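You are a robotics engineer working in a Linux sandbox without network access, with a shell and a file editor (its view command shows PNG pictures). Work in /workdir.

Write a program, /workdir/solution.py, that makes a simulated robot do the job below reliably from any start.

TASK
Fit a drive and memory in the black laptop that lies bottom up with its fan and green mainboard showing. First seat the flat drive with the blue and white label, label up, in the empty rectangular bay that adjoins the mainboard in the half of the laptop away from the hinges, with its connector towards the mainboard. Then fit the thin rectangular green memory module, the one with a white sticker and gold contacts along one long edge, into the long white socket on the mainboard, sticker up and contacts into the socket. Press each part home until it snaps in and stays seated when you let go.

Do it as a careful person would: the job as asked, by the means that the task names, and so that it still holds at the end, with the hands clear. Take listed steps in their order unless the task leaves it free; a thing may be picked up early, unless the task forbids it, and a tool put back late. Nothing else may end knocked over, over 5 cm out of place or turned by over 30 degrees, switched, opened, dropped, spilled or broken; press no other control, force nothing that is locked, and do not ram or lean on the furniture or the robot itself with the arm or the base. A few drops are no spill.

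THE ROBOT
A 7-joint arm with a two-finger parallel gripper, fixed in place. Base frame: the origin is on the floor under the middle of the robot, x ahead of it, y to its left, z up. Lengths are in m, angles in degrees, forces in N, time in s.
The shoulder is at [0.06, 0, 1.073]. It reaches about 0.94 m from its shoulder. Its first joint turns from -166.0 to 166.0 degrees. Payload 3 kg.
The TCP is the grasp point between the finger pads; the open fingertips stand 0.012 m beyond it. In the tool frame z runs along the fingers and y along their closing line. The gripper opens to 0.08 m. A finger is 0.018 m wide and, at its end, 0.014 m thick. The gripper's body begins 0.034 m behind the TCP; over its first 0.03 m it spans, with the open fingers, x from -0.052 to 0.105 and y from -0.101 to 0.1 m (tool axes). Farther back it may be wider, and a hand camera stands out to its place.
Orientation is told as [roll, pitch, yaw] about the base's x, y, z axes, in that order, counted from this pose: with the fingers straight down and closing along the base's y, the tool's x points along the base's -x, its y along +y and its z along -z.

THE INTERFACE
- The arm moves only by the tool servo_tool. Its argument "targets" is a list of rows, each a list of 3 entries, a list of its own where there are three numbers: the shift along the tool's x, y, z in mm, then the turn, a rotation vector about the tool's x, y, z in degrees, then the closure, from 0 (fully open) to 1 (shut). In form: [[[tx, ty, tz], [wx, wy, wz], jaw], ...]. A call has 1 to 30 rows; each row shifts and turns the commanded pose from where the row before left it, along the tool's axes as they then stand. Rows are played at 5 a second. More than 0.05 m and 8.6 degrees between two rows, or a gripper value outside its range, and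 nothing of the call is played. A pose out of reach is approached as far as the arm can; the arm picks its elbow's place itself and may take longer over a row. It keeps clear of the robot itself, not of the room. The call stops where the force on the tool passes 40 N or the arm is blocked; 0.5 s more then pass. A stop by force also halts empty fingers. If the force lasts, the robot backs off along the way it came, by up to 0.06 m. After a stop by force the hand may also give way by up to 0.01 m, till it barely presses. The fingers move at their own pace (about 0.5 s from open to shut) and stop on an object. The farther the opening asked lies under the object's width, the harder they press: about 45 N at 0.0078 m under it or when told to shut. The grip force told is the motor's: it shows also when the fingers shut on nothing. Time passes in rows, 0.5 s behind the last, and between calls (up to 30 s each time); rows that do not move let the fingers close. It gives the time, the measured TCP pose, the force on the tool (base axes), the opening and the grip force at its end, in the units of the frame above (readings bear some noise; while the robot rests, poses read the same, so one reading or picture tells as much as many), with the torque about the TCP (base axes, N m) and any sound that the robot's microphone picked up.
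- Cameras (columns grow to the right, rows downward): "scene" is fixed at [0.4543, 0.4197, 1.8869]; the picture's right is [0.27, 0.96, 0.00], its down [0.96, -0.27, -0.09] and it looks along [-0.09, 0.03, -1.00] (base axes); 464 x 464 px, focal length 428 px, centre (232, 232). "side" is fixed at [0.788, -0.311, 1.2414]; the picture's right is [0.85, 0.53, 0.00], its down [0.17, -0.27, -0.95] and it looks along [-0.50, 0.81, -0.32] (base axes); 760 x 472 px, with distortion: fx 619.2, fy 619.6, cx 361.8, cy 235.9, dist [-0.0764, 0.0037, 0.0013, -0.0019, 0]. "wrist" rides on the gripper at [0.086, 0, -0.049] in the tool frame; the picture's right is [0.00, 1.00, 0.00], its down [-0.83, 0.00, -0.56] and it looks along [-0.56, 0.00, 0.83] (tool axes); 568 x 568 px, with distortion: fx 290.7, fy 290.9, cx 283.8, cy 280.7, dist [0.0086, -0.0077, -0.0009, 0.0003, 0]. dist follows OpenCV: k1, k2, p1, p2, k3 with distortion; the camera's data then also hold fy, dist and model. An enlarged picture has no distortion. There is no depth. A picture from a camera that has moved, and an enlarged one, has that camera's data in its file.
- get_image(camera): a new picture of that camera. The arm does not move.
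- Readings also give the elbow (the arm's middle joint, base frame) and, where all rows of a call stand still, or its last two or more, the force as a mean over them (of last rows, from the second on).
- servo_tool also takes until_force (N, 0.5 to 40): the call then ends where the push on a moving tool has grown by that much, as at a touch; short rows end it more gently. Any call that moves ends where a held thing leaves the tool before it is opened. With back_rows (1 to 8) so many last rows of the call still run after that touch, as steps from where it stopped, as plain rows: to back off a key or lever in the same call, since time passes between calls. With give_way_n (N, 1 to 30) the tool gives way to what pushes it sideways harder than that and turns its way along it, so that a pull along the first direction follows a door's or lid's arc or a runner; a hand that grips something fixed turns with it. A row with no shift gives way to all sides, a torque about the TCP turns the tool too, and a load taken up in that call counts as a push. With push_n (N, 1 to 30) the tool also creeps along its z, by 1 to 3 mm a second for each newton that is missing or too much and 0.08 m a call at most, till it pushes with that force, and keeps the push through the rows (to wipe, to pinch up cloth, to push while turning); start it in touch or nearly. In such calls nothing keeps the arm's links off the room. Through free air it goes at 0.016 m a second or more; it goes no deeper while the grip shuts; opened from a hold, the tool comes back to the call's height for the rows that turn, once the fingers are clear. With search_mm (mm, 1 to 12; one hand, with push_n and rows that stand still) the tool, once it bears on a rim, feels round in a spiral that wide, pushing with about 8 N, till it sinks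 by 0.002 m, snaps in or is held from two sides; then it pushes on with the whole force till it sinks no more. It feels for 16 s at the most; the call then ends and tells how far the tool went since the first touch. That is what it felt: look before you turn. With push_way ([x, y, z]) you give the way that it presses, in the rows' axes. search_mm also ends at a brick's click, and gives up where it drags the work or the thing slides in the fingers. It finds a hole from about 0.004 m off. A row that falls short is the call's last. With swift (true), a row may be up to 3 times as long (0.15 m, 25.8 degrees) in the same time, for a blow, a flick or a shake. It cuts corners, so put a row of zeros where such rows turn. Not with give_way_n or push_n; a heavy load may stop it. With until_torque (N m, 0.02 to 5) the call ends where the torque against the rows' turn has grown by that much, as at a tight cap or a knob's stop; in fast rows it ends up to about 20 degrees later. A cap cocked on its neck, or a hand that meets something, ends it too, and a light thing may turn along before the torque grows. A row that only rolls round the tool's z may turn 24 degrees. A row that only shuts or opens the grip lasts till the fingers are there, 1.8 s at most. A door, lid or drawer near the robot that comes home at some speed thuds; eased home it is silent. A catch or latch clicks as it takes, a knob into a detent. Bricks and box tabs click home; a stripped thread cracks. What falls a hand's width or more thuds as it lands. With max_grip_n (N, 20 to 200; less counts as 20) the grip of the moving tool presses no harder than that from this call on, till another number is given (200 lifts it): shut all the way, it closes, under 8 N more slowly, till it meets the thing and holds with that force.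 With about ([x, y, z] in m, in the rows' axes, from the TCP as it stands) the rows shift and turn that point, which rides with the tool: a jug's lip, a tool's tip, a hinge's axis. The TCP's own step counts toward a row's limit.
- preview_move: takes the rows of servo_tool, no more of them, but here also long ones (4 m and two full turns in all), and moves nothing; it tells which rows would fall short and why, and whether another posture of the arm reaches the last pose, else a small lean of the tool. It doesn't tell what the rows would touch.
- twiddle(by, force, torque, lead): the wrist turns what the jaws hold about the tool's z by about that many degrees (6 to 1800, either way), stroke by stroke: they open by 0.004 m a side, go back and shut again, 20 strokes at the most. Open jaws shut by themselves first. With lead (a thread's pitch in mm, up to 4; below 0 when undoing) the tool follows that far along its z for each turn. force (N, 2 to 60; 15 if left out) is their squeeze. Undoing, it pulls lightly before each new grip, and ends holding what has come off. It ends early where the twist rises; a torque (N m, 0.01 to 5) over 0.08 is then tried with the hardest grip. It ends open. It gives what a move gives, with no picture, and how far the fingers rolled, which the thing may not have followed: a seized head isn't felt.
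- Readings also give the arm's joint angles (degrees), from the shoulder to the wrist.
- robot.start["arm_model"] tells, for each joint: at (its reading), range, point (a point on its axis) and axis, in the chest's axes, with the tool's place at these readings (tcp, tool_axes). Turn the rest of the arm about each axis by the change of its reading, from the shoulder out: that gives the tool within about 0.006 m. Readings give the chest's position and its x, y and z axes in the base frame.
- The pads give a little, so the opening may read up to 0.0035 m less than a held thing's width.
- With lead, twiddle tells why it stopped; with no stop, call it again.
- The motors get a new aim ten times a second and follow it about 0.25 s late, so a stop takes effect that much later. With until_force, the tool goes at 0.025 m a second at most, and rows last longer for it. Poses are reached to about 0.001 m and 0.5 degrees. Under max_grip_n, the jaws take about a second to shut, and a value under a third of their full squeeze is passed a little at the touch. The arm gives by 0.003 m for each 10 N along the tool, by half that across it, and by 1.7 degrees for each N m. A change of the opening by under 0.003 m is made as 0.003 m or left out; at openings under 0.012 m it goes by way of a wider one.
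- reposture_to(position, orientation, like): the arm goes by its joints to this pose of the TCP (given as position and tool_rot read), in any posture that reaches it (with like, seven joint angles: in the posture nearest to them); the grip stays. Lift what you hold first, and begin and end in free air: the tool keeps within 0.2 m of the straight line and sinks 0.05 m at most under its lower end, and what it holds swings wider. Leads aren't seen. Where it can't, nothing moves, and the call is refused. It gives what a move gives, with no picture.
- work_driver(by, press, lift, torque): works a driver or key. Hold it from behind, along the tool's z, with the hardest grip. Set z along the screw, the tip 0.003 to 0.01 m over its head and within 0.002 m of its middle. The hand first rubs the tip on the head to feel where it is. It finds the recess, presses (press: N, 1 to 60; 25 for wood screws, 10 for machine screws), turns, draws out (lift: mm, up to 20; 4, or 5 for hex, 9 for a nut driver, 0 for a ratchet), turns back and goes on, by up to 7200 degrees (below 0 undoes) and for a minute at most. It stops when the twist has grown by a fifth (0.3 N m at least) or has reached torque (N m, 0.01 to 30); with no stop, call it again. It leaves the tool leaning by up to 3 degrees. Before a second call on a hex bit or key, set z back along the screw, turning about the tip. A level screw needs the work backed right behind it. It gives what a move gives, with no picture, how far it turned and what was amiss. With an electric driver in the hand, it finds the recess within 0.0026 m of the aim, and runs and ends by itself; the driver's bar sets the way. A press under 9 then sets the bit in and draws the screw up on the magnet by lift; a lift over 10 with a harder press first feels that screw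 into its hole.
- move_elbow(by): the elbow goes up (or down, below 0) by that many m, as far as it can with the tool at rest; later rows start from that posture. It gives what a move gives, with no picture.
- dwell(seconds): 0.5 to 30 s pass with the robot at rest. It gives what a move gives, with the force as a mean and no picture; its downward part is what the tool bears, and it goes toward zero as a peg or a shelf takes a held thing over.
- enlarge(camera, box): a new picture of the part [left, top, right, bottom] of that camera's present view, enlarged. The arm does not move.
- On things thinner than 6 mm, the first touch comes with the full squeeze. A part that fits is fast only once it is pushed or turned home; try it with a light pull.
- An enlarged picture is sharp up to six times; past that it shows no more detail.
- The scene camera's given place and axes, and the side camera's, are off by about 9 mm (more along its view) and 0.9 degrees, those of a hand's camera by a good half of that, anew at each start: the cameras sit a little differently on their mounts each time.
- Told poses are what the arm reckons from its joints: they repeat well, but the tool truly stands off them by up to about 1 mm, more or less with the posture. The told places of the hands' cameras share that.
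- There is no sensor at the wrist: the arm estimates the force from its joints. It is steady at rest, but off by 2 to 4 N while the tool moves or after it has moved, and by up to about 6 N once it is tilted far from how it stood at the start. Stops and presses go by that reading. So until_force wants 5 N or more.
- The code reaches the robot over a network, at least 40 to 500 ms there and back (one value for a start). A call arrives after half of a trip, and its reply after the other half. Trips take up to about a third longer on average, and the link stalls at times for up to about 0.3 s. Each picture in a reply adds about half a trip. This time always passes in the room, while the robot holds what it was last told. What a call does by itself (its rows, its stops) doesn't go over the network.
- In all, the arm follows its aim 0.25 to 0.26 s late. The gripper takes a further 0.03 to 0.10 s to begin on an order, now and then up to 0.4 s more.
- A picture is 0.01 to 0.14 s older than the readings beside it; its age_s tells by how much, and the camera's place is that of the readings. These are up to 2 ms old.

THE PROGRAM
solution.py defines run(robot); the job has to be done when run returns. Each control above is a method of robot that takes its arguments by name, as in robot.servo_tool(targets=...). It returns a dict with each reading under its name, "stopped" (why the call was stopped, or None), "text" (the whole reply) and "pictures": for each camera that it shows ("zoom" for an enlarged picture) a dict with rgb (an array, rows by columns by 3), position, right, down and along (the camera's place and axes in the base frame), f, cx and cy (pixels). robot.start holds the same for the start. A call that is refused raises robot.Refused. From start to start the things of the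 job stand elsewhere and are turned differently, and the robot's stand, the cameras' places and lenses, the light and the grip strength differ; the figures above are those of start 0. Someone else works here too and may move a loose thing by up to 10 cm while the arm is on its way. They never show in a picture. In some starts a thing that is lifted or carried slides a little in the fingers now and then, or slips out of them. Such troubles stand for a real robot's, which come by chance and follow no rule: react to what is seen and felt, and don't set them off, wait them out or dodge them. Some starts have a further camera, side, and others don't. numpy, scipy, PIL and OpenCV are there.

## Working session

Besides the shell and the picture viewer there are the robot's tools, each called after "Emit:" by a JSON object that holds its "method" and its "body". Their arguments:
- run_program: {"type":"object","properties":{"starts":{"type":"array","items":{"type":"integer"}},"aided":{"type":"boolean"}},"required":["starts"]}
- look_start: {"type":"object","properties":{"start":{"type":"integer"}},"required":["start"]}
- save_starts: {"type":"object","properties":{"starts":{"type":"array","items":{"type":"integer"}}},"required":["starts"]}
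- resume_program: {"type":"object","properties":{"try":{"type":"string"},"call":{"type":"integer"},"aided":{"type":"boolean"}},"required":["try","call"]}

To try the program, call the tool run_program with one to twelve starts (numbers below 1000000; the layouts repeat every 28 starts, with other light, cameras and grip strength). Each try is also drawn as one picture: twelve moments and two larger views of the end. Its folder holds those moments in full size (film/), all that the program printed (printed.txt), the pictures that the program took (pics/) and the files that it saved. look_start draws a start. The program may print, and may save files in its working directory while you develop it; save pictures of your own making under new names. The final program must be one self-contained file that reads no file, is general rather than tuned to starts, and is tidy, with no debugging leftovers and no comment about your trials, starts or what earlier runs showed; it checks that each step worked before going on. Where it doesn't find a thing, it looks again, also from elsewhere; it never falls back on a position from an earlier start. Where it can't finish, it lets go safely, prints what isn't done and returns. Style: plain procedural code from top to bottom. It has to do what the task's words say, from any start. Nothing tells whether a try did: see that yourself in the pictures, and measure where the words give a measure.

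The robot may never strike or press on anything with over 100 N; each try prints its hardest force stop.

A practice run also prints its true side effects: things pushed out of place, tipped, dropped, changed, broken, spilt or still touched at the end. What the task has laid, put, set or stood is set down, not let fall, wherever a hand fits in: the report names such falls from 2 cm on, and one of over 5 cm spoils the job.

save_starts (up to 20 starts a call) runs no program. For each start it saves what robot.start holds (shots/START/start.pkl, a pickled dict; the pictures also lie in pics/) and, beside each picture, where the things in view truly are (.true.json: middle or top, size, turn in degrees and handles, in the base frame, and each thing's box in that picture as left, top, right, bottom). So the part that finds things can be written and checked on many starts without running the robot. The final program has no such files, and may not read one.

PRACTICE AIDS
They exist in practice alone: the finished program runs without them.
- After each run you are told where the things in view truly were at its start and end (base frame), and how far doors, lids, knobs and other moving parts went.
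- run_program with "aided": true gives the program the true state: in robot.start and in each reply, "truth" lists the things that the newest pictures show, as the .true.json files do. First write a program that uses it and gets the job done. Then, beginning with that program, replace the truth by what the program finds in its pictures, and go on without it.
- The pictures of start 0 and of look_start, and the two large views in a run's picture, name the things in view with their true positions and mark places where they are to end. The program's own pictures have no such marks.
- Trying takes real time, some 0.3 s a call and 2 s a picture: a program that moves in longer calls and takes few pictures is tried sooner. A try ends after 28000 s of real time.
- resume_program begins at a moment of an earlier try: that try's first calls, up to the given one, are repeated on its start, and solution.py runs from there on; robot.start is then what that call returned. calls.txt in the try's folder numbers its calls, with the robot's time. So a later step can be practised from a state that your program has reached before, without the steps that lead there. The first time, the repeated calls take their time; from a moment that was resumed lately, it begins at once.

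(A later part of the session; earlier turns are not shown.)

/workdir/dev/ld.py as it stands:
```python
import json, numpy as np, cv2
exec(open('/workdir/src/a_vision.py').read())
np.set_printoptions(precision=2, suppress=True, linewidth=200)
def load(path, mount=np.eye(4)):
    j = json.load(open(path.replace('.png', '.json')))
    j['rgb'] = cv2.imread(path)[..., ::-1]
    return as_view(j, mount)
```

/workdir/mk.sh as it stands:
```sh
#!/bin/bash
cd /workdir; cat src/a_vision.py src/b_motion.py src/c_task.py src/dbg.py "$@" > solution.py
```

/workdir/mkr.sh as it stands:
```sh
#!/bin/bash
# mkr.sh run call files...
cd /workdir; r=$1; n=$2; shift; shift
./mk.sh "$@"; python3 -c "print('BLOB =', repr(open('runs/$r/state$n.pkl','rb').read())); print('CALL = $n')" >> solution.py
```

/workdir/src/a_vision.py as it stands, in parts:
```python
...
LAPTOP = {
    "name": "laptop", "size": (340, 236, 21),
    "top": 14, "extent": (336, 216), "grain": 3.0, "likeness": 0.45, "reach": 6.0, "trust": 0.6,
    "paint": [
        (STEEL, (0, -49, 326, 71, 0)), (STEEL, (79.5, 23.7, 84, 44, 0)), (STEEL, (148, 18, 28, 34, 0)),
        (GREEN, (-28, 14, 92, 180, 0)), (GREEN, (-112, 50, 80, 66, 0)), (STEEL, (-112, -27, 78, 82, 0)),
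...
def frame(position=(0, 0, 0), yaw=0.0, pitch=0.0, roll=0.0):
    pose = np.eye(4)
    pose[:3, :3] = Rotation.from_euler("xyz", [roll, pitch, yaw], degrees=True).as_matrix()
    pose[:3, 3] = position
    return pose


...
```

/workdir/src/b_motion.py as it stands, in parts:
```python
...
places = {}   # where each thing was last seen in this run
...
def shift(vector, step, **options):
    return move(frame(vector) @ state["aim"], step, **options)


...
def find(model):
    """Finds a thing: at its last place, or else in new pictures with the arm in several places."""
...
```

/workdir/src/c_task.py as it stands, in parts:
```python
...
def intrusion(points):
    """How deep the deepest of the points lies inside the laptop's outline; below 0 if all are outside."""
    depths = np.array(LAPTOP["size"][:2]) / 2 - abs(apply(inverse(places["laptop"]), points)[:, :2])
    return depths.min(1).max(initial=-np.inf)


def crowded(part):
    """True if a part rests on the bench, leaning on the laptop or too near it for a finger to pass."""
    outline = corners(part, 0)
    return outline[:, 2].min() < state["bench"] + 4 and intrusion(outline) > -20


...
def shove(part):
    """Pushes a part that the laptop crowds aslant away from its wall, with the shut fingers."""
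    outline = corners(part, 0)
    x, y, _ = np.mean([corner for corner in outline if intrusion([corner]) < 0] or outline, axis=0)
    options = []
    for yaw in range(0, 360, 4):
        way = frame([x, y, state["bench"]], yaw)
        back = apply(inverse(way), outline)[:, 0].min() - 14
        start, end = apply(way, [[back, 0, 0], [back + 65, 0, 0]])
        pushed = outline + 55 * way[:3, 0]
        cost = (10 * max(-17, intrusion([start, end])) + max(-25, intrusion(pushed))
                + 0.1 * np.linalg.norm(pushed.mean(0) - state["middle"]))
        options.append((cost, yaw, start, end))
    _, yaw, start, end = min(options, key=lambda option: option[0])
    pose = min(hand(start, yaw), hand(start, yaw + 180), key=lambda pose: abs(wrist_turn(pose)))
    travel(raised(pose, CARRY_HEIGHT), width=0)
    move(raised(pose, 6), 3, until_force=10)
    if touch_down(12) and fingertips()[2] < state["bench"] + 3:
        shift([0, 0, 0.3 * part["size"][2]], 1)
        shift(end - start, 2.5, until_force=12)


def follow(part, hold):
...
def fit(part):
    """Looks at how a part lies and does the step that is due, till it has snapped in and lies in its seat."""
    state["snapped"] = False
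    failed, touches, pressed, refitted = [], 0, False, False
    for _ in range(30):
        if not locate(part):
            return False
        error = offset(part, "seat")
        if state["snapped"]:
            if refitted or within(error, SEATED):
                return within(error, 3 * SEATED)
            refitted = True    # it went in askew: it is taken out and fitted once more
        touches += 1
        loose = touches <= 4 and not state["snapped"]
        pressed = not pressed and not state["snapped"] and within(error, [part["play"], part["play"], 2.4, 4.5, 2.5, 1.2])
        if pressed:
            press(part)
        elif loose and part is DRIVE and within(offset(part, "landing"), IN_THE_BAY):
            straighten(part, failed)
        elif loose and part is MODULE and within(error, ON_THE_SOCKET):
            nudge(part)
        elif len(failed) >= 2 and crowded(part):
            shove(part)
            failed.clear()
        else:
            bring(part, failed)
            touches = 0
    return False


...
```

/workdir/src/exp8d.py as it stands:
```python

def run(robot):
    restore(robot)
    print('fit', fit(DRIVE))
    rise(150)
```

Emit:
{"method": "resume_program", "body": {"try": "030_start14", "call": 46, "aided": true}}

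```text
start 14: the program ran to its end; ended at 247 s after 83 calls; force stops 0; side effects: none; picture: runs/033_start14/film.png
truly, at the start (base frame, m): opened laptop middle [0.563, 0.464, 0.814], turned -149.0 degrees; 480 GB drive middle [0.219, 0.53, 0.803], turned -45.0 degrees; 8 GB memory module middle [0.389, 0.318, 0.801], turned -45.0 degrees; black aerial lead middle [0.478, 0.414, 0.811]; grey aerial lead middle [0.478, 0.408, 0.811]; usb board middle [0.408, 0.657, 0.803], turned 174.0 degrees; laptop lid middle [0.567, 0.457, 0.803], turned to -0.0 degrees (shut 0.0, open 135.0)
truly, at the end (base frame, m): opened laptop middle [0.563, 0.464, 0.814], turned -149.0 degrees; 480 GB drive middle [0.509, 0.409, 0.815], turned -149.0 degrees; black aerial lead middle [0.478, 0.414, 0.811]; grey aerial lead middle [0.478, 0.408, 0.811]; laptop lid middle [0.567, 0.457, 0.803], turned to -0.0 degrees (shut 0.0, open 135.0); cooling fan middle [0.642, 0.55, 0.814], turned to -0.0 degrees (shut 0.0, open 360.0); clock battery plug middle [0.708, 0.462, 0.816], turned -149.0 degrees; 8 GB memory module middle [0.389, 0.318, 0.801], turned -45.0 degrees; clock battery lead middle [0.712, 0.479, 0.818]; clock battery middle [0.73, 0.503, 0.819], turned -149.0 degrees; wireless card middle [0.714, 0.293, 0.801], turned -33.0 degrees; usb board middle [0.408, 0.657, 0.803], turned 174.0 degrees; small screw middle [0.464, 0.7, 0.802], turned 85.0 degrees; power jack board middle [0.544, 0.739, 0.803], turned -113.0 degrees; small mainboard plug middle [0.822, 0.655, 0.801], turned -13.0 degrees; red tester screwdriver middle [0.876, 0.328, 0.811], turned -78.0 degrees
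truly, parts that move: laptop lid turns from 0 (shut) to 135 (open) degrees: -0 at the start, -0 to -0 on the way, -0 at the end; cooling fan turns from 0 (shut) to 360 (open) degrees: -0 at the start, -0 to -0 on the way, -0 at the end; middle top drawer slides from 0 (shut) to 340 (open) mm: 0 at the start, 0 to 0 on the way, 0 at the end; right top drawer slides from 0 (shut) to 340 (open) mm: 0 at the start, 0 to 0 on the way, 0 at the end
fit True
```

```bash
cd /workdir && python3 dev/grasps.py 033_start14; awk '/> shove/,/> grasp/' runs/033_start14/log.txt | cut -c1-170 | head -30
```

```text
52 (0,0,180,70) yaw 180 lean 0 part [ 181. -133.   12.] yaw 64 tilt [19.  0.] tips [0.2 0.7 0.5] w 77.0 - MISS
65 (15,0,180,70) yaw 180 lean 0 part [ 181. -133.   11.] yaw 64 tilt [19.  0.] tips [14.4  0.3 -1.1] w 77.0 - MISS
88 (0,0,180,70) yaw 180 lean 0 part [ 239. -113.    1.] yaw 64 tilt [0. 0.] tips [-0.4 -0.3  0.6] w 78.0 68.9 ok
> shove drive @79
 #80 t157 [ 112.4 -159.4   47.6] [-0.1, -0.3, 51.5] F [-0.6 -1.5 -1.6] w0.0 g30 q4 109 q7 9  
 #81 t160 [ 112.3 -159.4   18.4] [-0.1, -0.3, 51.5] F [-0.5 -1.4 -0.5] w0.0 g30 q4 108 q7 9  
 #82 t163 [ 112.1 -159.6   12.4] [-0.1, -0.3, 51.5] F [-1.9 -2.   0.6] w0.0 g30 q4 108 q7 9 touch 
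 #83 t165 [ 112.2 -159.5   12.4] [-0.1, -0.3, 51.5] F [-2.1 -1.8  0.5] w0.0 g30 q4 108 q7 9 touch 
 #84 t167 [ 112.  -159.9   14.8] [-0.1, -0.3, 51.5] F [-1.4 -2.1 -0.7] w0.0 g30 q4 108 q7 9  
 #85 t173 [ 172.6 -136.1   14.3] [-0.1, -0.3, 51.5] F [-0.9 -2.  -2. ] w0.0 g30 q4 123 q7 10  
> locate drive @85
 #86 t176 [ 172.8 -136.2   62. ] [-0.1, -0.3, 51.5] F [-1.6 -1.1 -1.5] w0.0 g30 q4 124 q7 10  
 #87 t178 [ 158.5 -142.9  111.5] [-0.1, -0.3, 51.5] F [-2.  -0.9 -0.7] w0.0 g30 q4 120 q7 10  
see drive #88 q0.93 n2 [ 164.92 -134.51  -12.32   -0.16    0.07   63.99] z 800.1 moved 61.7
  offset seat [ 164.92 -134.51  -12.32   -0.05   -0.01   63.99]
  offset landing [ 159.42 -134.51  -12.32   -0.05   -0.01   63.99]
> grasp drive @88
```

```bash
cd /workdir && python3 - <<'E'
s=open('src/c_task.py').read()
s=s.replace('''        shift(end - start, 2.5, until_force=12)
''','''        shift(end - start, 2.5, until_force=12)
        places[part["name"]] = frame(0.7 * (end - start)) @ places[part["name"]]
''')
open('src/c_task.py','w').write(s)
E
sed -i 's/(3, 8))/(7, 6))/' src/exp9.py; ./mk.sh src/exp9.py
```

```text
(no output)
```

Emit:
{"method": "run_program", "body": {"starts": [3,6,7,14,19,27], "aided": true}}

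```text
start 3: the program ran to its end; ended at 678 s after 319 calls; force stops 1, the hardest at 40 N; side effects: none; picture: runs/034_start3/film.png
truly, at the start (base frame, m): opened laptop middle [0.512, 0.477, 0.814], turned 148.0 degrees; 8 GB memory module middle [0.354, 0.354, 0.801], turned -45.0 degrees; laptop lid middle [0.507, 0.469, 0.803], turned to -0.0 degrees (shut 0.0, open 135.0); grey aerial lead middle [0.423, 0.526, 0.811]; black aerial lead middle [0.428, 0.53, 0.811]; clock battery lead middle [0.593, 0.35, 0.818]; clock battery middle [0.623, 0.345, 0.819], turned 148.0 degrees; cooling fan middle [0.624, 0.445, 0.814], turned to -0.0 degrees (shut 0.0, open 360.0); wireless card middle [0.679, 0.328, 0.801], turned -33.0 degrees; 480 GB drive middle [0.184, 0.566, 0.803], turned -45.0 degrees; usb board middle [0.373, 0.692, 0.803], turned 174.0 degrees
truly, at the end (base frame, m): opened laptop middle [0.506, 0.479, 0.814], turned 146.0 degrees; 8 GB memory module middle [0.509, 0.419, 0.816], turned 146.0 degrees; laptop lid middle [0.502, 0.472, 0.803], turned to -0.0 degrees (shut 0.0, open 135.0); cooling fan middle [0.617, 0.445, 0.814], turned to 0.2 degrees (shut 0.0, open 360.0); clock battery plug middle [0.567, 0.347, 0.816], turned 146.0 degrees; clock battery lead middle [0.584, 0.35, 0.818]; 480 GB drive middle [0.434, 0.504, 0.815], turned 146.0 degrees; clock battery middle [0.614, 0.345, 0.819], turned 146.0 degrees; black aerial lead middle [0.426, 0.534, 0.811]; grey aerial lead middle [0.421, 0.531, 0.811]; wireless card middle [0.679, 0.328, 0.801], turned -33.0 degrees; usb board middle [0.373, 0.692, 0.803], turned 174.0 degrees; small screw middle [0.429, 0.735, 0.802], turned 85.0 degrees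; red tester screwdriver middle [0.84, 0.363, 0.811], turned -78.0 degrees; power jack board middle [0.509, 0.774, 0.803], turned -113.0 degrees; small mainboard plug middle [0.787, 0.69, 0.801], turned -13.0 degrees
truly, parts that move: laptop lid turns from 0 (shut) to 135 (open) degrees: -0 at the start, -0 to -0 on the way, -0 at the end; cooling fan turns from 0 (shut) to 360 (open) degrees: -0 at the start, -0 to 0.2 on the way, 0.2 at the end; right top drawer slides from 0 (shut) to 340 (open) mm: 0 at the start, 0 to 0 on the way, 0 at the end
dri @27 [188  72  12  17] lost; dri @53 [200  50  11  12]; dri @65 [204  67   9  13] miss; dri @87 [167  53  17   1]; dri @99 [182  50  14  13] lost; dri @122 [191  64  11  16]; dri @134 [174  70  16  15]; 
fit True
mem @211 [ 22 142  10  19]; mem @223 [ 25 146  10  15]; mem @235 [ 37 159   0   0]; mem @249 [ 13 136  11  18]; mem @261 [ 27 146  10  15]; mem @273 [-20 131  12  20] lost; 
fit True

start 6: the program ran to its end; ended at 669 s after 349 calls; force stops 0; side effects: memory module tipped; picture: runs/034_start6/film.png
truly, at the start (base frame, m): opened laptop middle [0.536, 0.626, 0.814], turned -146.0 degrees; 8 GB memory module middle [0.354, 0.424, 0.801], turned -45.0 degrees; grey aerial lead middle [0.455, 0.565, 0.811]; black aerial lead middle [0.454, 0.571, 0.811]; wireless card middle [0.679, 0.399, 0.801], turned -33.0 degrees; laptop lid middle [0.541, 0.619, 0.803], turned to -0.0 degrees (shut 0.0, open 135.0); 480 GB drive middle [0.184, 0.636, 0.803], turned -45.0 degrees
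truly, at the end (base frame, m): opened laptop middle [0.536, 0.626, 0.814], turned -146.0 degrees; 8 GB memory module middle [0.394, 0.473, 0.801], turned -74.0 degrees; grey aerial lead middle [0.455, 0.564, 0.811]; black aerial lead middle [0.454, 0.57, 0.811]; 480 GB drive middle [0.486, 0.568, 0.815], turned -146.0 degrees; laptop lid middle [0.541, 0.619, 0.803], turned to -0.0 degrees (shut 0.0, open 135.0)
truly, parts that move: laptop lid turns from 0 (shut) to 135 (open) degrees: -0 at the start, -0 to -0 on the way, -0 at the end; cooling fan turns from 0 (shut) to 360 (open) degrees: -0 at the start, -0 to -0 on the way, 0 at the end; right top drawer slides from 0 (shut) to 340 (open) mm: 0 at the start, 0 to 0 on the way, 0 at the end
dri @27 [179 -65  13  14]; dri @42 [ 181 -130   12   20] miss miss SHOVE; dri @93 [ 208 -123    0    0]; dri @107 [182 -77  14  16]; dri @119 [189 -88  13  13]; dri @131 [196 -90  12  13]; dri @144 [ 181 -128   11   18]; 
fit True
mem @222 [197  88   0   0] miss; mem @246 [186  55  12  20] miss miss SHOVE; mem @288 [192  80   0   0]; mem @303 [187  67   0   0] miss; mem @323 [189  65   0   0]; mem 6  NOT FOUND @349

start 7: the program ran to its end; ended at 841 s after 409 calls; force stops 0; side effects: none; picture: runs/034_start7/film.png
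truly, at the start (base frame, m): opened laptop middle [0.393, 0.42, 0.814], turned -67.0 degrees; 480 GB drive middle [0.113, 0.566, 0.803], turned -45.0 degrees; cooling fan middle [0.319, 0.51, 0.814], turned to -0.0 degrees (shut 0.0, open 360.0); 8 GB memory module middle [0.283, 0.354, 0.801], turned -45.0 degrees; clock battery middle [0.377, 0.591, 0.819], turned -67.0 degrees; usb board middle [0.303, 0.692, 0.803], turned 174.0 degrees; laptop lid middle [0.401, 0.423, 0.803], turned to -0.0 degrees (shut 0.0, open 135.0); black aerial lead middle [0.432, 0.329, 0.811]; grey aerial lead middle [0.438, 0.329, 0.811]
truly, at the end (base frame, m): opened laptop middle [0.394, 0.401, 0.814], turned -62.0 degrees; 8 GB memory module middle [0.42, 0.456, 0.816], turned -62.0 degrees; clock battery plug middle [0.402, 0.547, 0.816], turned -62.0 degrees; clock battery lead middle [0.386, 0.552, 0.818]; laptop lid middle [0.401, 0.406, 0.803], turned to -0.0 degrees (shut 0.0, open 135.0); clock battery middle [0.362, 0.571, 0.819], turned -62.0 degrees; cooling fan middle [0.312, 0.484, 0.814], turned to 0.6 degrees (shut 0.0, open 360.0); 480 GB drive middle [0.447, 0.346, 0.815], turned -62.0 degrees; black aerial lead middle [0.439, 0.316, 0.811]; grey aerial lead middle [0.446, 0.316, 0.811]; wireless card middle [0.608, 0.328, 0.801], turned -33.0 degrees; usb board middle [0.303, 0.692, 0.803], turned 174.0 degrees; small screw middle [0.359, 0.735, 0.802], turned 85.0 degrees; power jack board middle [0.439, 0.774, 0.803], turned -113.0 degrees; small mainboard plug middle [0.717, 0.69, 0.801], turned -13.0 degrees; red tester screwdriver middle [0.77, 0.363, 0.811], turned -78.0 degrees
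truly, parts that move: cooling fan turns from 0 (shut) to 360 (open) degrees: -0 at the start, -0 to 0.6 on the way, 0.6 at the end; laptop lid turns from 0 (shut) to 135 (open) degrees: -0 at the start, -0 to -0 on the way, -0 at the end; right top drawer slides from 0 (shut) to 340 (open) mm: 0 at the start, 0 to 0 on the way, 0 at the end
dri @32 [-129 -127   14   14]; dri @47 [-160 -130   14   14]; dri @63 [-140 -128   13   22] miss miss SHOVE miss miss SHOVE; dri @155 [-145 -118   17   20]; dri @168 [-209 -156    0    0]; dri @186 [-206 -117   10   11]; dri @201 [-213 -124   10   11]; 
fit True
mem @270 [ -35 -126    0    0]; mem @284 [  -3 -121    0    0]; mem @299 [   5 -133    0    0]; mem @314 [ -42 -116    9   15] miss miss SHOVE; mem @358 [ -47 -121    1    0]; mem @372 [ -13 -129    1    0]; 
fit True

start 14: the program ran to its end; ended at 597 s after 334 calls; force stops 0; side effects: none; picture: runs/034_start14/film.png
truly, at the start (base frame, m): opened laptop middle [0.563, 0.464, 0.814], turned -149.0 degrees; 480 GB drive middle [0.219, 0.53, 0.803], turned -45.0 degrees; 8 GB memory module middle [0.389, 0.318, 0.801], turned -45.0 degrees; black aerial lead middle [0.478, 0.414, 0.811]; grey aerial lead middle [0.478, 0.408, 0.811]; usb board middle [0.408, 0.657, 0.803], turned 174.0 degrees; laptop lid middle [0.567, 0.457, 0.803], turned to -0.0 degrees (shut 0.0, open 135.0)
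truly, at the end (base frame, m): opened laptop middle [0.561, 0.464, 0.814], turned -149.0 degrees; 8 GB memory module middle [0.617, 0.44, 0.816], turned -150.0 degrees; clock battery plug middle [0.706, 0.462, 0.816], turned -149.0 degrees; clock battery lead middle [0.711, 0.478, 0.818]; laptop lid middle [0.565, 0.456, 0.803], turned to -0.0 degrees (shut 0.0, open 135.0); cooling fan middle [0.64, 0.549, 0.814], turned to 0.0 degrees (shut 0.0, open 360.0); clock battery middle [0.728, 0.503, 0.819], turned -149.0 degrees; 480 GB drive middle [0.507, 0.409, 0.815], turned -149.0 degrees; black aerial lead middle [0.476, 0.413, 0.811]; grey aerial lead middle [0.477, 0.407, 0.811]; wireless card middle [0.714, 0.293, 0.801], turned -33.0 degrees; small mainboard plug middle [0.822, 0.655, 0.801], turned -13.0 degrees; wide mainboard plug middle [0.851, 0.647, 0.801], turned -29.0 degrees; red tester screwdriver middle [0.876, 0.328, 0.811], turned -78.0 degrees; power jack board middle [0.544, 0.739, 0.803], turned -113.0 degrees; brown cloth-wrapped lead middle [0.906, 0.603, 0.802]
truly, parts that move: laptop lid turns from 0 (shut) to 135 (open) degrees: -0 at the start, -0 to -0 on the way, -0 at the end; cooling fan turns from 0 (shut) to 360 (open) degrees: -0 at the start, -0 to -0 on the way, 0 at the end; middle top drawer slides from 0 (shut) to 340 (open) mm: 0 at the start, 0 to 0 on the way, 0 at the end; right top drawer slides from 0 (shut) to 340 (open) mm: 0 at the start, 0 to 0 on the way, 0 at the end
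dri @31 [ 191 -130    9   16] miss; dri @57 [ 211 -157    0    0]; dri @70 [ 164 -102   16    1]; dri @86 [ 193 -134   10   16] miss miss SHOVE; dri @137 [ 208 -143    0    0]; dri @151 [ 182 -109   14   13]; dri @162 [181 -87  14  13]; 
fit True
mem @225 [185  32   1   0]; mem @239 [165  24  17   6]; mem @253 [188  40   0   0]; mem @267 [186  41   1   0]; mem @282 [186  31   0   0]; mem @297 [195  24   1   0]; 
fit True

start 19: the program ran to its end; ended at 599 s after 331 calls; force stops 0; side effects: none; picture: runs/034_start19/film.png
truly, at the start (base frame, m): opened laptop middle [0.637, 0.514, 0.814], turned -147.0 degrees; 480 GB drive middle [0.219, 0.601, 0.803], turned -45.0 degrees; 8 GB memory module middle [0.389, 0.389, 0.801], turned -45.0 degrees
truly, at the end (base frame, m): opened laptop middle [0.634, 0.514, 0.814], turned -148.0 degrees; 8 GB memory module middle [0.69, 0.492, 0.816], turned -148.0 degrees; laptop lid middle [0.638, 0.507, 0.803], turned to -0.0 degrees (shut 0.0, open 135.0); 480 GB drive middle [0.581, 0.457, 0.815], turned -148.0 degrees; clock battery plug middle [0.779, 0.516, 0.816], turned -148.0 degrees; black aerial lead middle [0.551, 0.462, 0.811]; grey aerial lead middle [0.551, 0.456, 0.811]; clock battery lead middle [0.783, 0.532, 0.818]; cooling fan middle [0.71, 0.601, 0.814], turned to 0.1 degrees (shut 0.0, open 360.0); wireless card middle [0.714, 0.364, 0.801], turned -33.0 degrees; clock battery middle [0.8, 0.557, 0.819], turned -148.0 degrees; red tester screwdriver middle [0.875, 0.398, 0.811], turned -78.0 degrees; small mainboard plug middle [0.822, 0.726, 0.801], turned -13.0 degrees; grey precision screwdriver middle [0.953, 0.401, 0.809], turned 60.0 degrees; wide mainboard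 plug middle [0.851, 0.718, 0.801], turned -29.0 degrees; brown cloth-wrapped lead middle [0.906, 0.674, 0.802]
truly, parts that move: laptop lid turns from 0 (shut) to 135 (open) degrees: -0 at the start, -0 to -0 on the way, -0 at the end; cooling fan turns from 0 (shut) to 360 (open) degrees: -0 at the start, -0 to 0.1 on the way, 0.1 at the end; right top drawer slides from 0 (shut) to 340 (open) mm: 0 at the start, 0 to 0 on the way, 0 at the end
dri @28 [ 194 -125   13   11]; dri @39 [ 188 -107   12   19]; dri @51 [173 -92  16  18]; dri @63 [ 192 -146    0    0]; dri @81 [ 174 -130   13   20] miss; dri @108 [176 -96  15  14]; dri @120 [174 -91  16  16]; 
fit True
mem @192 [188  21   0   0]; mem @206 [165  11  17   7]; mem @218 [190   0   0   0]; mem @233 [187  -8   0   0]; mem @248 [165  -6  17  15] miss miss; mem @289 [189  14   0   0]; 
fit True

start 27: the program ran to its end; ended at 607 s after 304 calls; force stops 0; side effects: none; picture: runs/034_start27/film.png
truly, at the start (base frame, m): opened laptop middle [0.604, 0.422, 0.814], turned 36.0 degrees; 480 GB drive middle [0.219, 0.53, 0.803], turned -45.0 degrees; 8 GB memory module middle [0.389, 0.318, 0.801], turned -45.0 degrees; clock battery middle [0.441, 0.366, 0.819], turned 36.0 degrees; clock battery lead middle [0.456, 0.393, 0.818]; cooling fan middle [0.534, 0.329, 0.814], turned to -0.0 degrees (shut 0.0, open 360.0); usb board middle [0.408, 0.657, 0.803], turned 174.0 degrees
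truly, at the end (base frame, m): opened laptop middle [0.604, 0.422, 0.814], turned 36.0 degrees; 8 GB memory module middle [0.546, 0.44, 0.816], turned 36.0 degrees; laptop lid middle [0.599, 0.429, 0.803], turned to -0.0 degrees (shut 0.0, open 135.0); 480 GB drive middle [0.651, 0.482, 0.815], turned 36.0 degrees; clock battery plug middle [0.459, 0.409, 0.816], turned 36.0 degrees; clock battery lead middle [0.456, 0.393, 0.818]; grey aerial lead middle [0.682, 0.486, 0.811]; black aerial lead middle [0.683, 0.48, 0.811]; cooling fan middle [0.533, 0.329, 0.814], turned to -0.0 degrees (shut 0.0, open 360.0); clock battery middle [0.441, 0.366, 0.819], turned 36.0 degrees; wireless card middle [0.714, 0.293, 0.801], turned -33.0 degrees; usb board middle [0.408, 0.657, 0.803], turned 174.0 degrees; small screw middle [0.464, 0.7, 0.802], turned 85.0 degrees; power jack board middle [0.544, 0.739, 0.803], turned -113.0 degrees; wide mainboard plug middle [0.851, 0.647, 0.801], turned -29.0 degrees; red tester screwdriver middle [0.876, 0.328, 0.811], turned -78.0 degrees
truly, parts that move: cooling fan turns from 0 (shut) to 360 (open) degrees: -0 at the start, -0 to -0 on the way, -0 at the end; laptop lid turns from 0 (shut) to 135 (open) degrees: -0 at the start, -0 to -0 on the way, -0 at the end; right top drawer slides from 0 (shut) to 340 (open) mm: 0 at the start, 0 to 0 on the way, 0 at the end
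dri @28 [-17 121  17  17]; dri @39 [-46 132  14  14]; dri @51 [-19 139  11  17]; dri @64 [-17 147  10  15]; dri @75 [-33 114  18   1]; dri @87 [-76 142  12  15]; dri @100 [-37 128  14  18]; 
fit True
mem @176 [-204   50    0    0]; mem @189 [-202   66   12   21]; mem @201 [-197   51   -1    0]; mem @214 [-196   61    0    0]; mem @227 [-191   53    5   11] miss miss SHOVE; mem @269 [-200   77   12   20]; 
fit True
```

```bash
cd /workdir && for r in 034_start3 034_start7; do echo $r; grep -n 'see laptop' runs/$r/log.txt | grep -v NONE | tail -n +6 | sed 's/\[/ /;s/\]//' | awk '{ if (($6*$6+$7*$7)>2) print }' | cut -c1-120; grep -n STOP runs/$r/log.txt | cut -c1-200; done; python3 dev/grasps.py 034_start3 25 135;  python3 dev/grasps.py 034_start7 30 160
```

```text
034_start3
85:see laptop #65 q0.95 n1   2.76  0.29  0.27  0.25  0.01 -0.51
100:see laptop #75 q0.97 n1   2.43 -0.75  0.09 -0.    0.06 -0.8 
321:see laptop #223 q0.97 n1   0.97  1.5   0.1  -0.05 -0.03 -0.31
44: #35 t84 [189.   71.7  55.6] [-9.1, -1.3, 52.6] F [1.  1.4 0. ] w60.8 g0 q4 121 q7 24 STOP stopped in row 8: the held thing left the tool; the commanded pose is now the measured one 
93: #71 t156 [205.5  65.5  21.3] [-9.0, -1.1, 51.7] F [-1.1  0.4 -0.1] w79.7 g1 q4 117 q7 29 STOP stopped in row 1: the force on the tool passed its limit at 40 N (the readings are from after the stop
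141: #106 t230 [184.4  50.9  60.1] [-6.9, 11.3, 115.2] F [-0.1  1.4  1.2] w61.1 g0 q4 113 q7 -29 STOP stopped in row 7: the held thing left the tool; the commanded pose is now the measured one {'stops
190: #141 t304 [99.8 32.1 48.9] [-0.3, -1.9, -24.0] F [ 0.1 -1.5  0.7] w60.8 g0 q4 113 q7 82 STOP stopped in row 10: the held thing left the tool; the commanded pose is now the measured one {'stops so
211: #152 t326 [122.1  46.   53.1] [-2.9, 4.3, -13.6] F [-0.2  0.2 -0.4] w60.8 g0 q4 112 q7 69 STOP stopped in row 6: the held thing left the tool; the commanded pose is now the measured one {'stops s
332: #231 t489 [ 19.8 147.1  48. ] [-0.8, -4.5, 102.3] F [-2.3  1.1 -0.7] w20.5 g0 q4 138 q7 -52 STOP stopped in row 9: the held thing left the tool; the commanded pose is now the measured one {'stops
400: #280 t606 [ -7.7 123.5  56. ] [-9.1, -13.8, 104.5] F [-2.5  0.8 -1.3] w56.1 g0 q4 140 q7 -57 STOP stopped in row 6: the held thing left the tool; the commanded pose is now the measured one {'stop
034_start7
128:see laptop #100 q0.90 n2  10.55 -4.14 -0.42  0.32 -0.23  3.27
197:see laptop #153 q0.91 n1   6.09 -1.86  0.09  0.    0.04  1.87
27 (0,0,180,70) yaw 180 lean 0 part [188.  71.  12.] yaw 85 tilt [17.  2.] tips [-0.2 -0.1 -3. ] w 76.9 69.1 ok
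40 (0,0,180,70) yaw 180 lean 0 part [187.  69.  12.] yaw 81 tilt [16.  2.] tips [-0.8 -0.5 -2.9] w 79.0 69.1 ok
53 (0,0,180,70) yaw 180 lean 0 part [200.  50.  11.] yaw 69 tilt [11.  4.] tips [-0.6 -0.7 -2. ] w 76.9 69.4 ok
65 (0,0,180,70) yaw 180 lean 0 part [204.  67.  10.] yaw 84 tilt [13.  1.] tips [-1.1 -0.1 -0.2] w 77.5 - MISS
75 (15,0,180,70) yaw 180 lean 0 part [199.  70.  10.] yaw 87 tilt [14.  1.] tips [14.3 -0.4 -1.6] w 78.7 68.8 ok
87 (0,0,180,70) yaw 180 lean 0 part [167.  53.  18.] yaw 48 tilt [1. 1.] tips [-0.7 -0.4  1. ] w 76.9 69.1 ok
99 (0,0,180,70) yaw 180 lean 0 part [182.  50.  15.] yaw 151 tilt [  7. -11.] tips [-0.5 -0.2 -0. ] w 77.2 69.4 ok
111 (0,0,180,70) yaw 180 lean 0 part [187.  48.  14.] yaw 149 tilt [  7. -11.] tips [-0.  -0.1  0.5] w 78.1 69.4 ok
122 (0,0,180,70) yaw 180 lean 0 part [191.  64.  11.] yaw 87 tilt [16.  1.] tips [ 0.4 -0.7 -2.2] w 77.2 68.8 ok
134 (0,0,180,70) yaw 180 lean 0 part [174.  70.  16.] yaw 45 tilt [11. 11.] tips [ 0.7  0.2 -1.3] w 76.9 69.4 ok
32 (0,0,180,70) yaw 180 lean 0 part [-129. -127.   14.] yaw 51 tilt [12. -8.] tips [-0.6 -0.2 -1.3] w 76.9 69.1 ok
47 (0,0,180,70) yaw 180 lean 0 part [-160. -130.   14.] yaw 45 tilt [ 10. -10.] tips [-0.3 -0.2 -0.2] w 77.2 69.3 ok
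63 (0,0,180,70) yaw 180 lean 0 part [-140. -128.   13.] yaw 13 tilt [22. -0.] tips [-0.6  0.5 -1.4] w 77.2 - MISS
77 (15,0,180,70) yaw 180 lean 0 part [-141. -128.   13.] yaw 13 tilt [22. -0.] tips [15.   0.9 -1.3] w 77.2 - MISS
100 (0,0,180,70) yaw 180 lean 0 part [-139. -143.   10.] yaw 11 tilt [16. -0.] tips [0.3 0.8 1.7] w 78.7 - MISS
114 (15,0,180,70) yaw 180 lean 0 part [-139. -143.   10.] yaw 11 tilt [16. -0.] tips [15.3  0.4  2.2] w 78.7 - MISS
137 (0,0,180,70) yaw 180 lean 0 part [-100. -177.    0.] yaw 27 tilt [ 0. -0.] tips [ 0.2 -0.8  0.9] w 78.8 68.9 ok
155 (0,0,180,70) yaw 180 lean 0 part [-145. -118.   17.] yaw 26 tilt [19. -6.] tips [-1.1 -0.6 -4.3] w 77.0 68.6 ok
```

```bash
cd /workdir && awk '/@63$/,/@114/' runs/034_start7/log.txt | grep -v '^see lap.*NONE' | cut -c1-130 | head -60; sed -n 70,100p runs/034_start3/log.txt | cut -c1-130
```

```text
> grasp drive @63
grip (0, 0, 180, 70) yaw 180 lean 0 wt 9 25 stretch 384 436 bench 800.2
 #64 t143 [-139.5 -131.3   51.9] [-8.8, 0.0, 126.5] F [ 0.2 -1.2  3.3] w77.2 g0 q4 138 q7 -40  
see drive #65 q0.97 n1 [-213.79 -148.96    0.98   21.64    2.54   13.06] z 813.2 moved 0.2
 #66 t145 [-139.  -131.3   41.2] [-8.8, 0.0, 126.5] F [-0.8 -1.8  3.7] w77.2 g0 q4 137 q7 -39  
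 #67 t147 [-139.9 -130.3   42.8] [-9.2, -0.2, 126.0] F [ 0.7 -0.9  2.7] w77.2 g0 q4 137 q7 -38  
 #68 t153 [-140.5 -129.4   23.1] [-9.3, -0.2, 126.0] F [-0.7 -1.2  3.9] w77.2 g0 q4 137 q7 -37 touch 
 #69 t154 [-140.5 -129.3   22.9] [-9.6, 0.0, 125.8] F [-0.7 -0.   3.4] w77.2 g0 q4 137 q7 -36 touch 
 #70 t156 [-140.7 -129.3   24. ] [-9.1, 0.2, 125.9] F [-0.5 -1.   2.3] w77.2 g0 q4 136 q7 -37  
< grasp FALSE
> locate drive @70
 #71 t158 [-140.8 -129.6   62.3] [-9.1, 0.2, 125.9] F [ 0.9 -0.8  1.5] w77.2 g0 q4 137 q7 -39  
 #72 t161 [-164.8 -134.   114. ] [0.2, -0.2, 125.9] F [1.  0.6 1.9] w77.2 g0 q4 129 q7 -50  
see drive #73 q0.97 n1 [-213.82 -148.9     1.21   21.63    2.46   13.07] z 813.5 moved 0.2
 #74 t165 [ 35.5  -6.1 250.7] [0.1, -0.2, 103.0] F [-0.7 -1.   1.2] w77.2 g0 q4 127 q7 -55  
see laptop #75 q0.84 n7 [ 0.13 -0.07 -0.44 -0.08  0.15  0.  ]
 #76 t170 [-165.  -133.8  113.7] [0.2, -0.2, 126.6] F [-0.7 -1.4  2.6] w77.2 g0 q4 129 q7 -51  
see drive #77 q0.97 n1 [-213.99 -148.88    1.14   21.67    2.32   13.1 ] z 813.5 moved 0.1
> grasp drive @77
grip (15, 0, 180, 70) yaw 180 lean 0 wt 10 27 stretch 374 431 bench 800.2
 #78 t172 [-125.4 -127.3   53.1] [-9.1, 0.2, 126.2] F [0.5 0.4 3.5] w77.2 g0 q4 139 q7 -40  
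see drive #79 q0.97 n1 [-214.05 -148.82    0.97   21.65    2.39   13.08] z 813.3 moved 0.2
 #80 t175 [-125.4 -127.5   42.3] [-9.1, 0.2, 126.2] F [-1.3 -1.2  2.5] w77.2 g0 q4 139 q7 -39  
 #81 t176 [-125.  -126.1   43.3] [-8.9, -0.3, 126.2] F [ 0.7 -0.9  2.7] w77.2 g0 q4 139 q7 -40  
 #82 t182 [-125.7 -125.5   23.3] [-8.9, -0.2, 126.2] F [ 0.6 -1.9  6.1] w77.2 g0 q4 138 q7 -38 touch 
 #83 t184 [-125.8 -125.3   23.3] [-9.0, -0.2, 126.2] F [ 0.2 -0.2  3.3] w77.2 g0 q4 138 q7 -38 touch 
 #84 t185 [-125.7 -125.2   24.3] [-8.9, -0.3, 126.2] F [-0.5 -0.6  1.3] w77.2 g0 q4 138 q7 -38  
< grasp FALSE
> locate drive @84
 #85 t188 [-126.  -125.2   61.5] [-8.9, -0.3, 126.2] F [-1.5  0.6  2.6] w77.2 g0 q4 139 q7 -41  
 #86 t190 [-165.2 -133.1  113.3] [0.1, -0.1, 127.4] F [ 1.8 -1.4  3.5] w77.2 g0 q4 129 q7 -51  
see drive #87 q0.97 n1 [-213.97 -149.02    1.08   21.71    2.3    13.1 ] z 813.4 moved 0.2
 #88 t194 [ 35.3  -2.9 249.4] [-0.1, -0.1, 104.7] F [-3.2 -1.   1.2] w77.2 g0 q4 126 q7 -56  
see laptop #89 q0.86 n7 [-0.   -0.07  0.3   0.03 -0.   -0.01]
 #90 t199 [-164.8 -133.8  113.4] [-0.1, -0.1, 128.5] F [0.5 0.3 2.4] w77.2 g0 q4 129 q7 -52  
see drive #91 q0.97 n1 [-213.91 -148.84    0.85   21.65    2.31   13.09] z 813.5 moved 0.1
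> shove drive @91
 #92 t204 [-189.8  -86.2   47. ] [0.0, 0.2, 56.0] F [-0.2 -0.1  1.3] w0.0 g27 q4 119 q7 15  
 #93 t207 [-189.9  -86.6   17.9] [0.0, 0.2, 56.0] F [-0.3 -1.1  1.6] w0.0 g26 q4 118 q7 15  
 #94 t211 [-189.5  -87.    12.4] [0.0, 0.2, 56.0] F [-0.5 -0.2  3.2] w0.0 g27 q4 118 q7 15 touch 
 #95 t212 [-189.5  -87.    12.4] [0.0, 0.2, 56.0] F [-1.   0.1  2.9] w0.0 g27 q4 118 q7 15 touch 
 #96 t214 [-189.9  -86.4   13.6] [0.0, 0.2, 56.0] F [-0.3 -1.6  2. ] w0.0 g26 q4 118 q7 15  
 #97 t219 [-169.8 -117.8   14.5] [0.1, 0.0, 56.0] F [ 0.5 -2.2  3. ] w0.0 g26 q4 126 q7 16 touch 
> locate drive @97
 #98 t221 [-168.7 -118.1   61.7] [0.1, 0.0, 56.0] F [-0.8 -0.   1.4] w0.0 g27 q4 127 q7 17  
 #99 t224 [-127.8 -145.   112.7] [0.1, 0.2, 56.5] F [-0.   0.2  1. ] w0.0 g27 q4 136 q7 16  
see drive #100 q0.97 n2 [-192.96 -175.47   -2.36   15.59    1.81   13.82] z 810.2 moved 12.6
see laptop #100 q0.90 n2 [10.55 -4.14 -0.42  0.32 -0.23  3.27]
> grasp drive @100
grip (0, 0, 180, 70) yaw 180 lean 0 wt 9 29 stretch 364 432 bench 800.2
 #101 t229 [-136.8 -145.    50. ] [-9.2, -0.1, 126.9] F [0.3 0.1 3.6] w78.7 g0 q4 144 q7 -36  
see drive #102 q0.97 n1 [-211.99 -163.61   -0.67   15.56    1.62   10.51] z 810.1 moved 0.2
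 #103 t232 [-137.2 -145.    35.5] [-9.2, -0.1, 126.8] F [ 0.1 -2.5  5. ] w78.7 g0 q4 144 q7 -35  
 #104 t233 [-138.5 -145.1   36.7] [-8.8, 0.2, 126.9] F [-0.1 -0.7  3.4] w78.7 g0 q4 143 q7 -36  
 #105 t238 [-139.  -144.4   23. ] [-8.8, 0.2, 126.9] F [0.5 0.4 5. ] w78.7 g0 q4 143 q7 -35 touch 
 #106 t240 [-138.1 -144.6   22.7] [-9.0, 0.1, 126.9] F [-0.1  0.2  5.6] w78.7 g0 q4 143 q7 -34 touch 
 #107 t242 [-138.  -144.5   23.8] [-9.0, 0.1, 126.9] F [-1.3  0.5  4.7] w78.7 g0 q4 143 q7 -34  
< grasp FALSE
> locate drive @107
 #108 t244 [-138.  -144.5   61.9] [-9.0, 0.1, 126.9] F [ 2.4 -1.1 -0.5] w78.7 g0 q4 144 q7 -38  
> grasp drive @53
grip (0, 0, 180, 70) yaw 180 lean 0 wt -73 -131 stretch 520 539 bench 800.7
 #54 t120 [202.9  49.1  50.7] [-9.0, -4.3, 37.8] F [-0.9  1.   0.2] w76.9 g0 q4 115 q7 40  
see drive #55 q0.97 n1 [126.96  29.1   -0.95   7.33  10.32  69.54] z 811.5 moved 0.5
 #56 t122 [203.3  48.8  34.5] [-9.1, -4.3, 37.9] F [0.7 0.3 0.9] w76.9 g0 q4 115 q7 41  
 #57 t124 [202.3  49.7  34.9] [-9.0, -4.3, 37.9] F [ 0.3 -0.1  0.4] w76.9 g0 q4 116 q7 40  
 #58 t129 [202.6  49.2  21.3] [-9.1, -4.3, 37.9] F [-0.2  0.5  0.6] w76.9 g0 q4 115 q7 41  
 #59 t131 [202.2  49.2  21.5] [-9.1, -4.3, 37.9] F [-2.9  0.6  1.3] w69.4 g27 q4 115 q7 41  
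 #60 t133 [202.8  49.2  54.6] [-9.0, -4.3, 37.9] F [-0.6 -0.5  0.1] w69.4 g28 q4 116 q7 40  
 #61 t136 [203.2  68.8  44.6] [2.2, -0.2, 48.7] F [-1.  -0.1 -0.8] w69.4 g28 q4 121 q7 17  
 #62 t138 [203.2  68.8  44.6] [2.2, -0.2, 48.7] F [-1.  -0.1 -0.3] w77.5 g0 q4 121 q7 17  
 #63 t139 [203.2  69.1  60.9] [2.2, -0.2, 48.7] F [-1.2  0.1 -1.2] w77.5 g0 q4 121 q7 17  
> locate drive @63
 #64 t141 [200.   44.3 109.9] [0.1, -0.3, 48.7] F [-1.   0.2 -0.5] w77.5 g0 q4 115 q7 18  
see drive #65 q0.97 n2 [133.92  44.55  -2.72   9.5   10.18  83.72] z 809.7 moved 7.4
see laptop #65 q0.95 n1 [ 2.76  0.29  0.27  0.25  0.01 -0.51]
> grasp drive @65
grip (0, 0, 180, 70) yaw 180 lean 0 wt -59 -132 stretch 508 540 bench 800.7
 #66 t144 [206.4  64.7  48.6] [-9.1, -1.3, 51.6] F [0.3 0.2 0.1] w77.5 g0 q4 118 q7 28  
see drive #67 q0.97 n1 [130.74  45.99  -3.27   9.43  10.57  84.16] z 809.7 moved 0.2
 #68 t147 [206.5  65.5  32.5] [-9.1, -1.3, 51.6] F [-0.9  0.4  0.4] w77.5 g0 q4 118 q7 29  
 #69 t148 [206.6  65.4  33.4] [-9.1, -1.3, 51.6] F [-0.9  0.4  0.4] w77.5 g0 q4 118 q7 29  
 #70 t154 [206.9  65.4  20.7] [-9.0, -1.2, 51.6] F [-1.1  0.5  2.3] w77.5 g1 q4 117 q7 30  
 #71 t156 [205.5  65.5  21.3] [-9.0, -1.1, 51.7] F [-1.1  0.4 -0.1] w79.7 g1 q4 117 q7 29 STOP stopped in row 1: the force on the 
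 #72 t157 [206.   65.6  21.3] [-8.9, -1.1, 51.8] F [ 0.   0.1 -0.7] w78.7 g0 q4 117 q7 29  {'stops so far': '1, the hardest at 40 
< grasp FALSE
> locate drive @72
 #73 t159 [205.2  65.4  62.4] [-8.9, -1.0, 51.8] F [ 1.  -0.5  0. ] w78.7 g0 q4 118 q7 28  {'stops so far': '1, the hardest at 40 
 #74 t161 [202.5  42.1 110.4] [0.2, -0.1, 51.5] F [-0.9  0.6 -0.4] w78.7 g0 q4 114 q7 16  {'stops so far': '1, the hardest at 40 N
see drive #75 q0.97 n1 [129.65  45.73  -2.99  10.64  11.18  85.9 ] z 809.9 moved 1.1
see laptop #75 q0.97 n1 [ 2.43 -0.75  0.09 -0.    0.06 -0.8 ]
```

```bash
cd /workdir && python3 - <<'E'
s=open('src/c_task.py').read()
s=s.replace("intrusion([start, end]))","intrusion(np.linspace(start, end, 20)))")
s=s.replace("elif len(failed) >= 2 and crowded(part):","elif len(failed) >= 2 and crowded(part) and find(LAPTOP):")
open('src/c_task.py','w').write(s)
E
./mkr.sh 034_start7 63 src/exp8d.py
```

```text
(no output)
```

Emit:
{"method": "resume_program", "body": {"try": "034_start7", "call": 63, "aided": true}}

```text
start 7: the program ran to its end; ended at 334 s after 93 calls; force stops 0; side effects: none; picture: runs/035_start7/film.png
truly, at the start (base frame, m): opened laptop middle [0.393, 0.42, 0.814], turned -67.0 degrees; 480 GB drive middle [0.113, 0.566, 0.803], turned -45.0 degrees; cooling fan middle [0.319, 0.51, 0.814], turned to -0.0 degrees (shut 0.0, open 360.0); 8 GB memory module middle [0.283, 0.354, 0.801], turned -45.0 degrees; clock battery middle [0.377, 0.591, 0.819], turned -67.0 degrees; usb board middle [0.303, 0.692, 0.803], turned 174.0 degrees; laptop lid middle [0.401, 0.423, 0.803], turned to -0.0 degrees (shut 0.0, open 135.0); black aerial lead middle [0.432, 0.329, 0.811]; grey aerial lead middle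 [0.438, 0.329, 0.811]
truly, at the end (base frame, m): opened laptop middle [0.394, 0.42, 0.814], turned -67.0 degrees; 480 GB drive middle [0.441, 0.36, 0.815], turned -67.0 degrees; grey aerial lead middle [0.439, 0.329, 0.811]; black aerial lead middle [0.432, 0.329, 0.811]; laptop lid middle [0.401, 0.424, 0.803], turned to -0.0 degrees (shut 0.0, open 135.0); wireless card middle [0.608, 0.328, 0.801], turned -33.0 degrees; clock battery plug middle [0.415, 0.564, 0.816], turned -67.0 degrees; 8 GB memory module middle [0.283, 0.354, 0.801], turned -45.0 degrees; cooling fan middle [0.319, 0.51, 0.814], turned to 0.0 degrees (shut 0.0, open 360.0); clock battery lead middle [0.399, 0.571, 0.818]; clock battery middle [0.377, 0.591, 0.819], turned -67.0 degrees; red tester screwdriver middle [0.77, 0.363, 0.811], turned -78.0 degrees; usb board middle [0.303, 0.692, 0.803], turned 174.0 degrees; power jack board middle [0.439, 0.774, 0.803], turned -113.0 degrees; grey precision screwdriver middle [0.847, 0.366, 0.809], turned 60.0 degrees; right top drawer middle [0.738, 0.325, 0.629], slid to 0.0 (shut 0.0, open 0.34)
truly, parts that move: cooling fan turns from 0 (shut) to 360 (open) degrees: -0 at the start, -0 to -0 on the way, 0 at the end; laptop lid turns from 0 (shut) to 135 (open) degrees: -0 at the start, -0 to -0 on the way, -0 at the end; right top drawer slides from 0 (shut) to 340 (open) mm: 0 at the start, 0 to 0 on the way, 0 at the end
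fit True
```

```bash
cd /workdir && python3 dev/grasps.py 035_start7; awk '/> shove/,/> grasp/' runs/035_start7/log.txt | cut -c1-150 | head -34; ./mk.sh
```

```text
69 (0,0,180,70) yaw 180 lean 0 part [-141. -128.   13.] yaw 13 tilt [22. -0.] tips [ 0.1  0.2 -1.5] w 77.2 - MISS
83 (15,0,180,70) yaw 180 lean 0 part [-141. -128.   13.] yaw 13 tilt [22. -0.] tips [15.1 -0.1 -2. ] w 77.2 - MISS
107 (0,0,180,70) yaw 180 lean 0 part [ -92. -151.    9.] yaw -2 tilt [13.  0.] tips [ 0.2 -0.6 -0.5] w 78.7 69.1 ok
125 (0,0,180,70) yaw 180 lean 0 part [78. 21. 12.] yaw -0 tilt [0. 0.] tips [ 0.2 -0.7  0.1] w 78.1 69.3 ok
> shove drive @98
 #99 t219 [-216.1 -128.2   47.5] [-0.1, 0.1, 99.8] F [ 0.2 -0.3  2.7] w0.0 g26 q4 120 q7 -18  
 #100 t223 [-216.4 -127.7   18.5] [-0.1, 0.1, 99.8] F [ 0.5 -1.4  3.2] w0.0 g26 q4 120 q7 -18  
 #101 t226 [-215.9 -127.9   12.3] [-0.1, 0.1, 99.8] F [-1.3  0.   4.5] w0.0 g26 q4 119 q7 -18 touch 
 #102 t228 [-215.9 -127.9   12.3] [-0.1, 0.1, 99.8] F [-1.4  0.1  4.2] w0.0 g26 q4 119 q7 -18 touch 
 #103 t230 [-216.4 -127.7   14.4] [-0.1, 0.1, 99.8] F [-0.3 -0.3  1.8] w0.0 g27 q4 119 q7 -18  
 #104 t236 [-152.9 -142.6   14.7] [-0.1, 0.1, 99.8] F [-0.9  0.3  1.2] w0.0 g26 q4 132 q7 -20  
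> locate drive @104
 #105 t239 [-152.2 -142.8   61.4] [-0.1, 0.1, 99.8] F [-1.1 -0.5  1.1] w0.0 g27 q4 133 q7 -22  
 #106 t241 [-120.2 -129.7  112.9] [0.0, 0.0, 95.2] F [-1.  -0.8  1.9] w0.0 g26 q4 135 q7 -23  
see drive #107 q0.97 n2 [-166.09 -172.07   -3.45   12.94    0.28   -2.15] z 809.0 moved 14.0
see laptop #107 q0.91 n1 [-0.4  -0.45 -0.01 -0.05  0.06 -0.01]
  offset seat [-165.69 -171.64   -3.68   12.99    0.22   -2.13]
  offset landing [-171.19 -171.64   -3.68   12.99    0.22   -2.13]
> grasp drive @107
```

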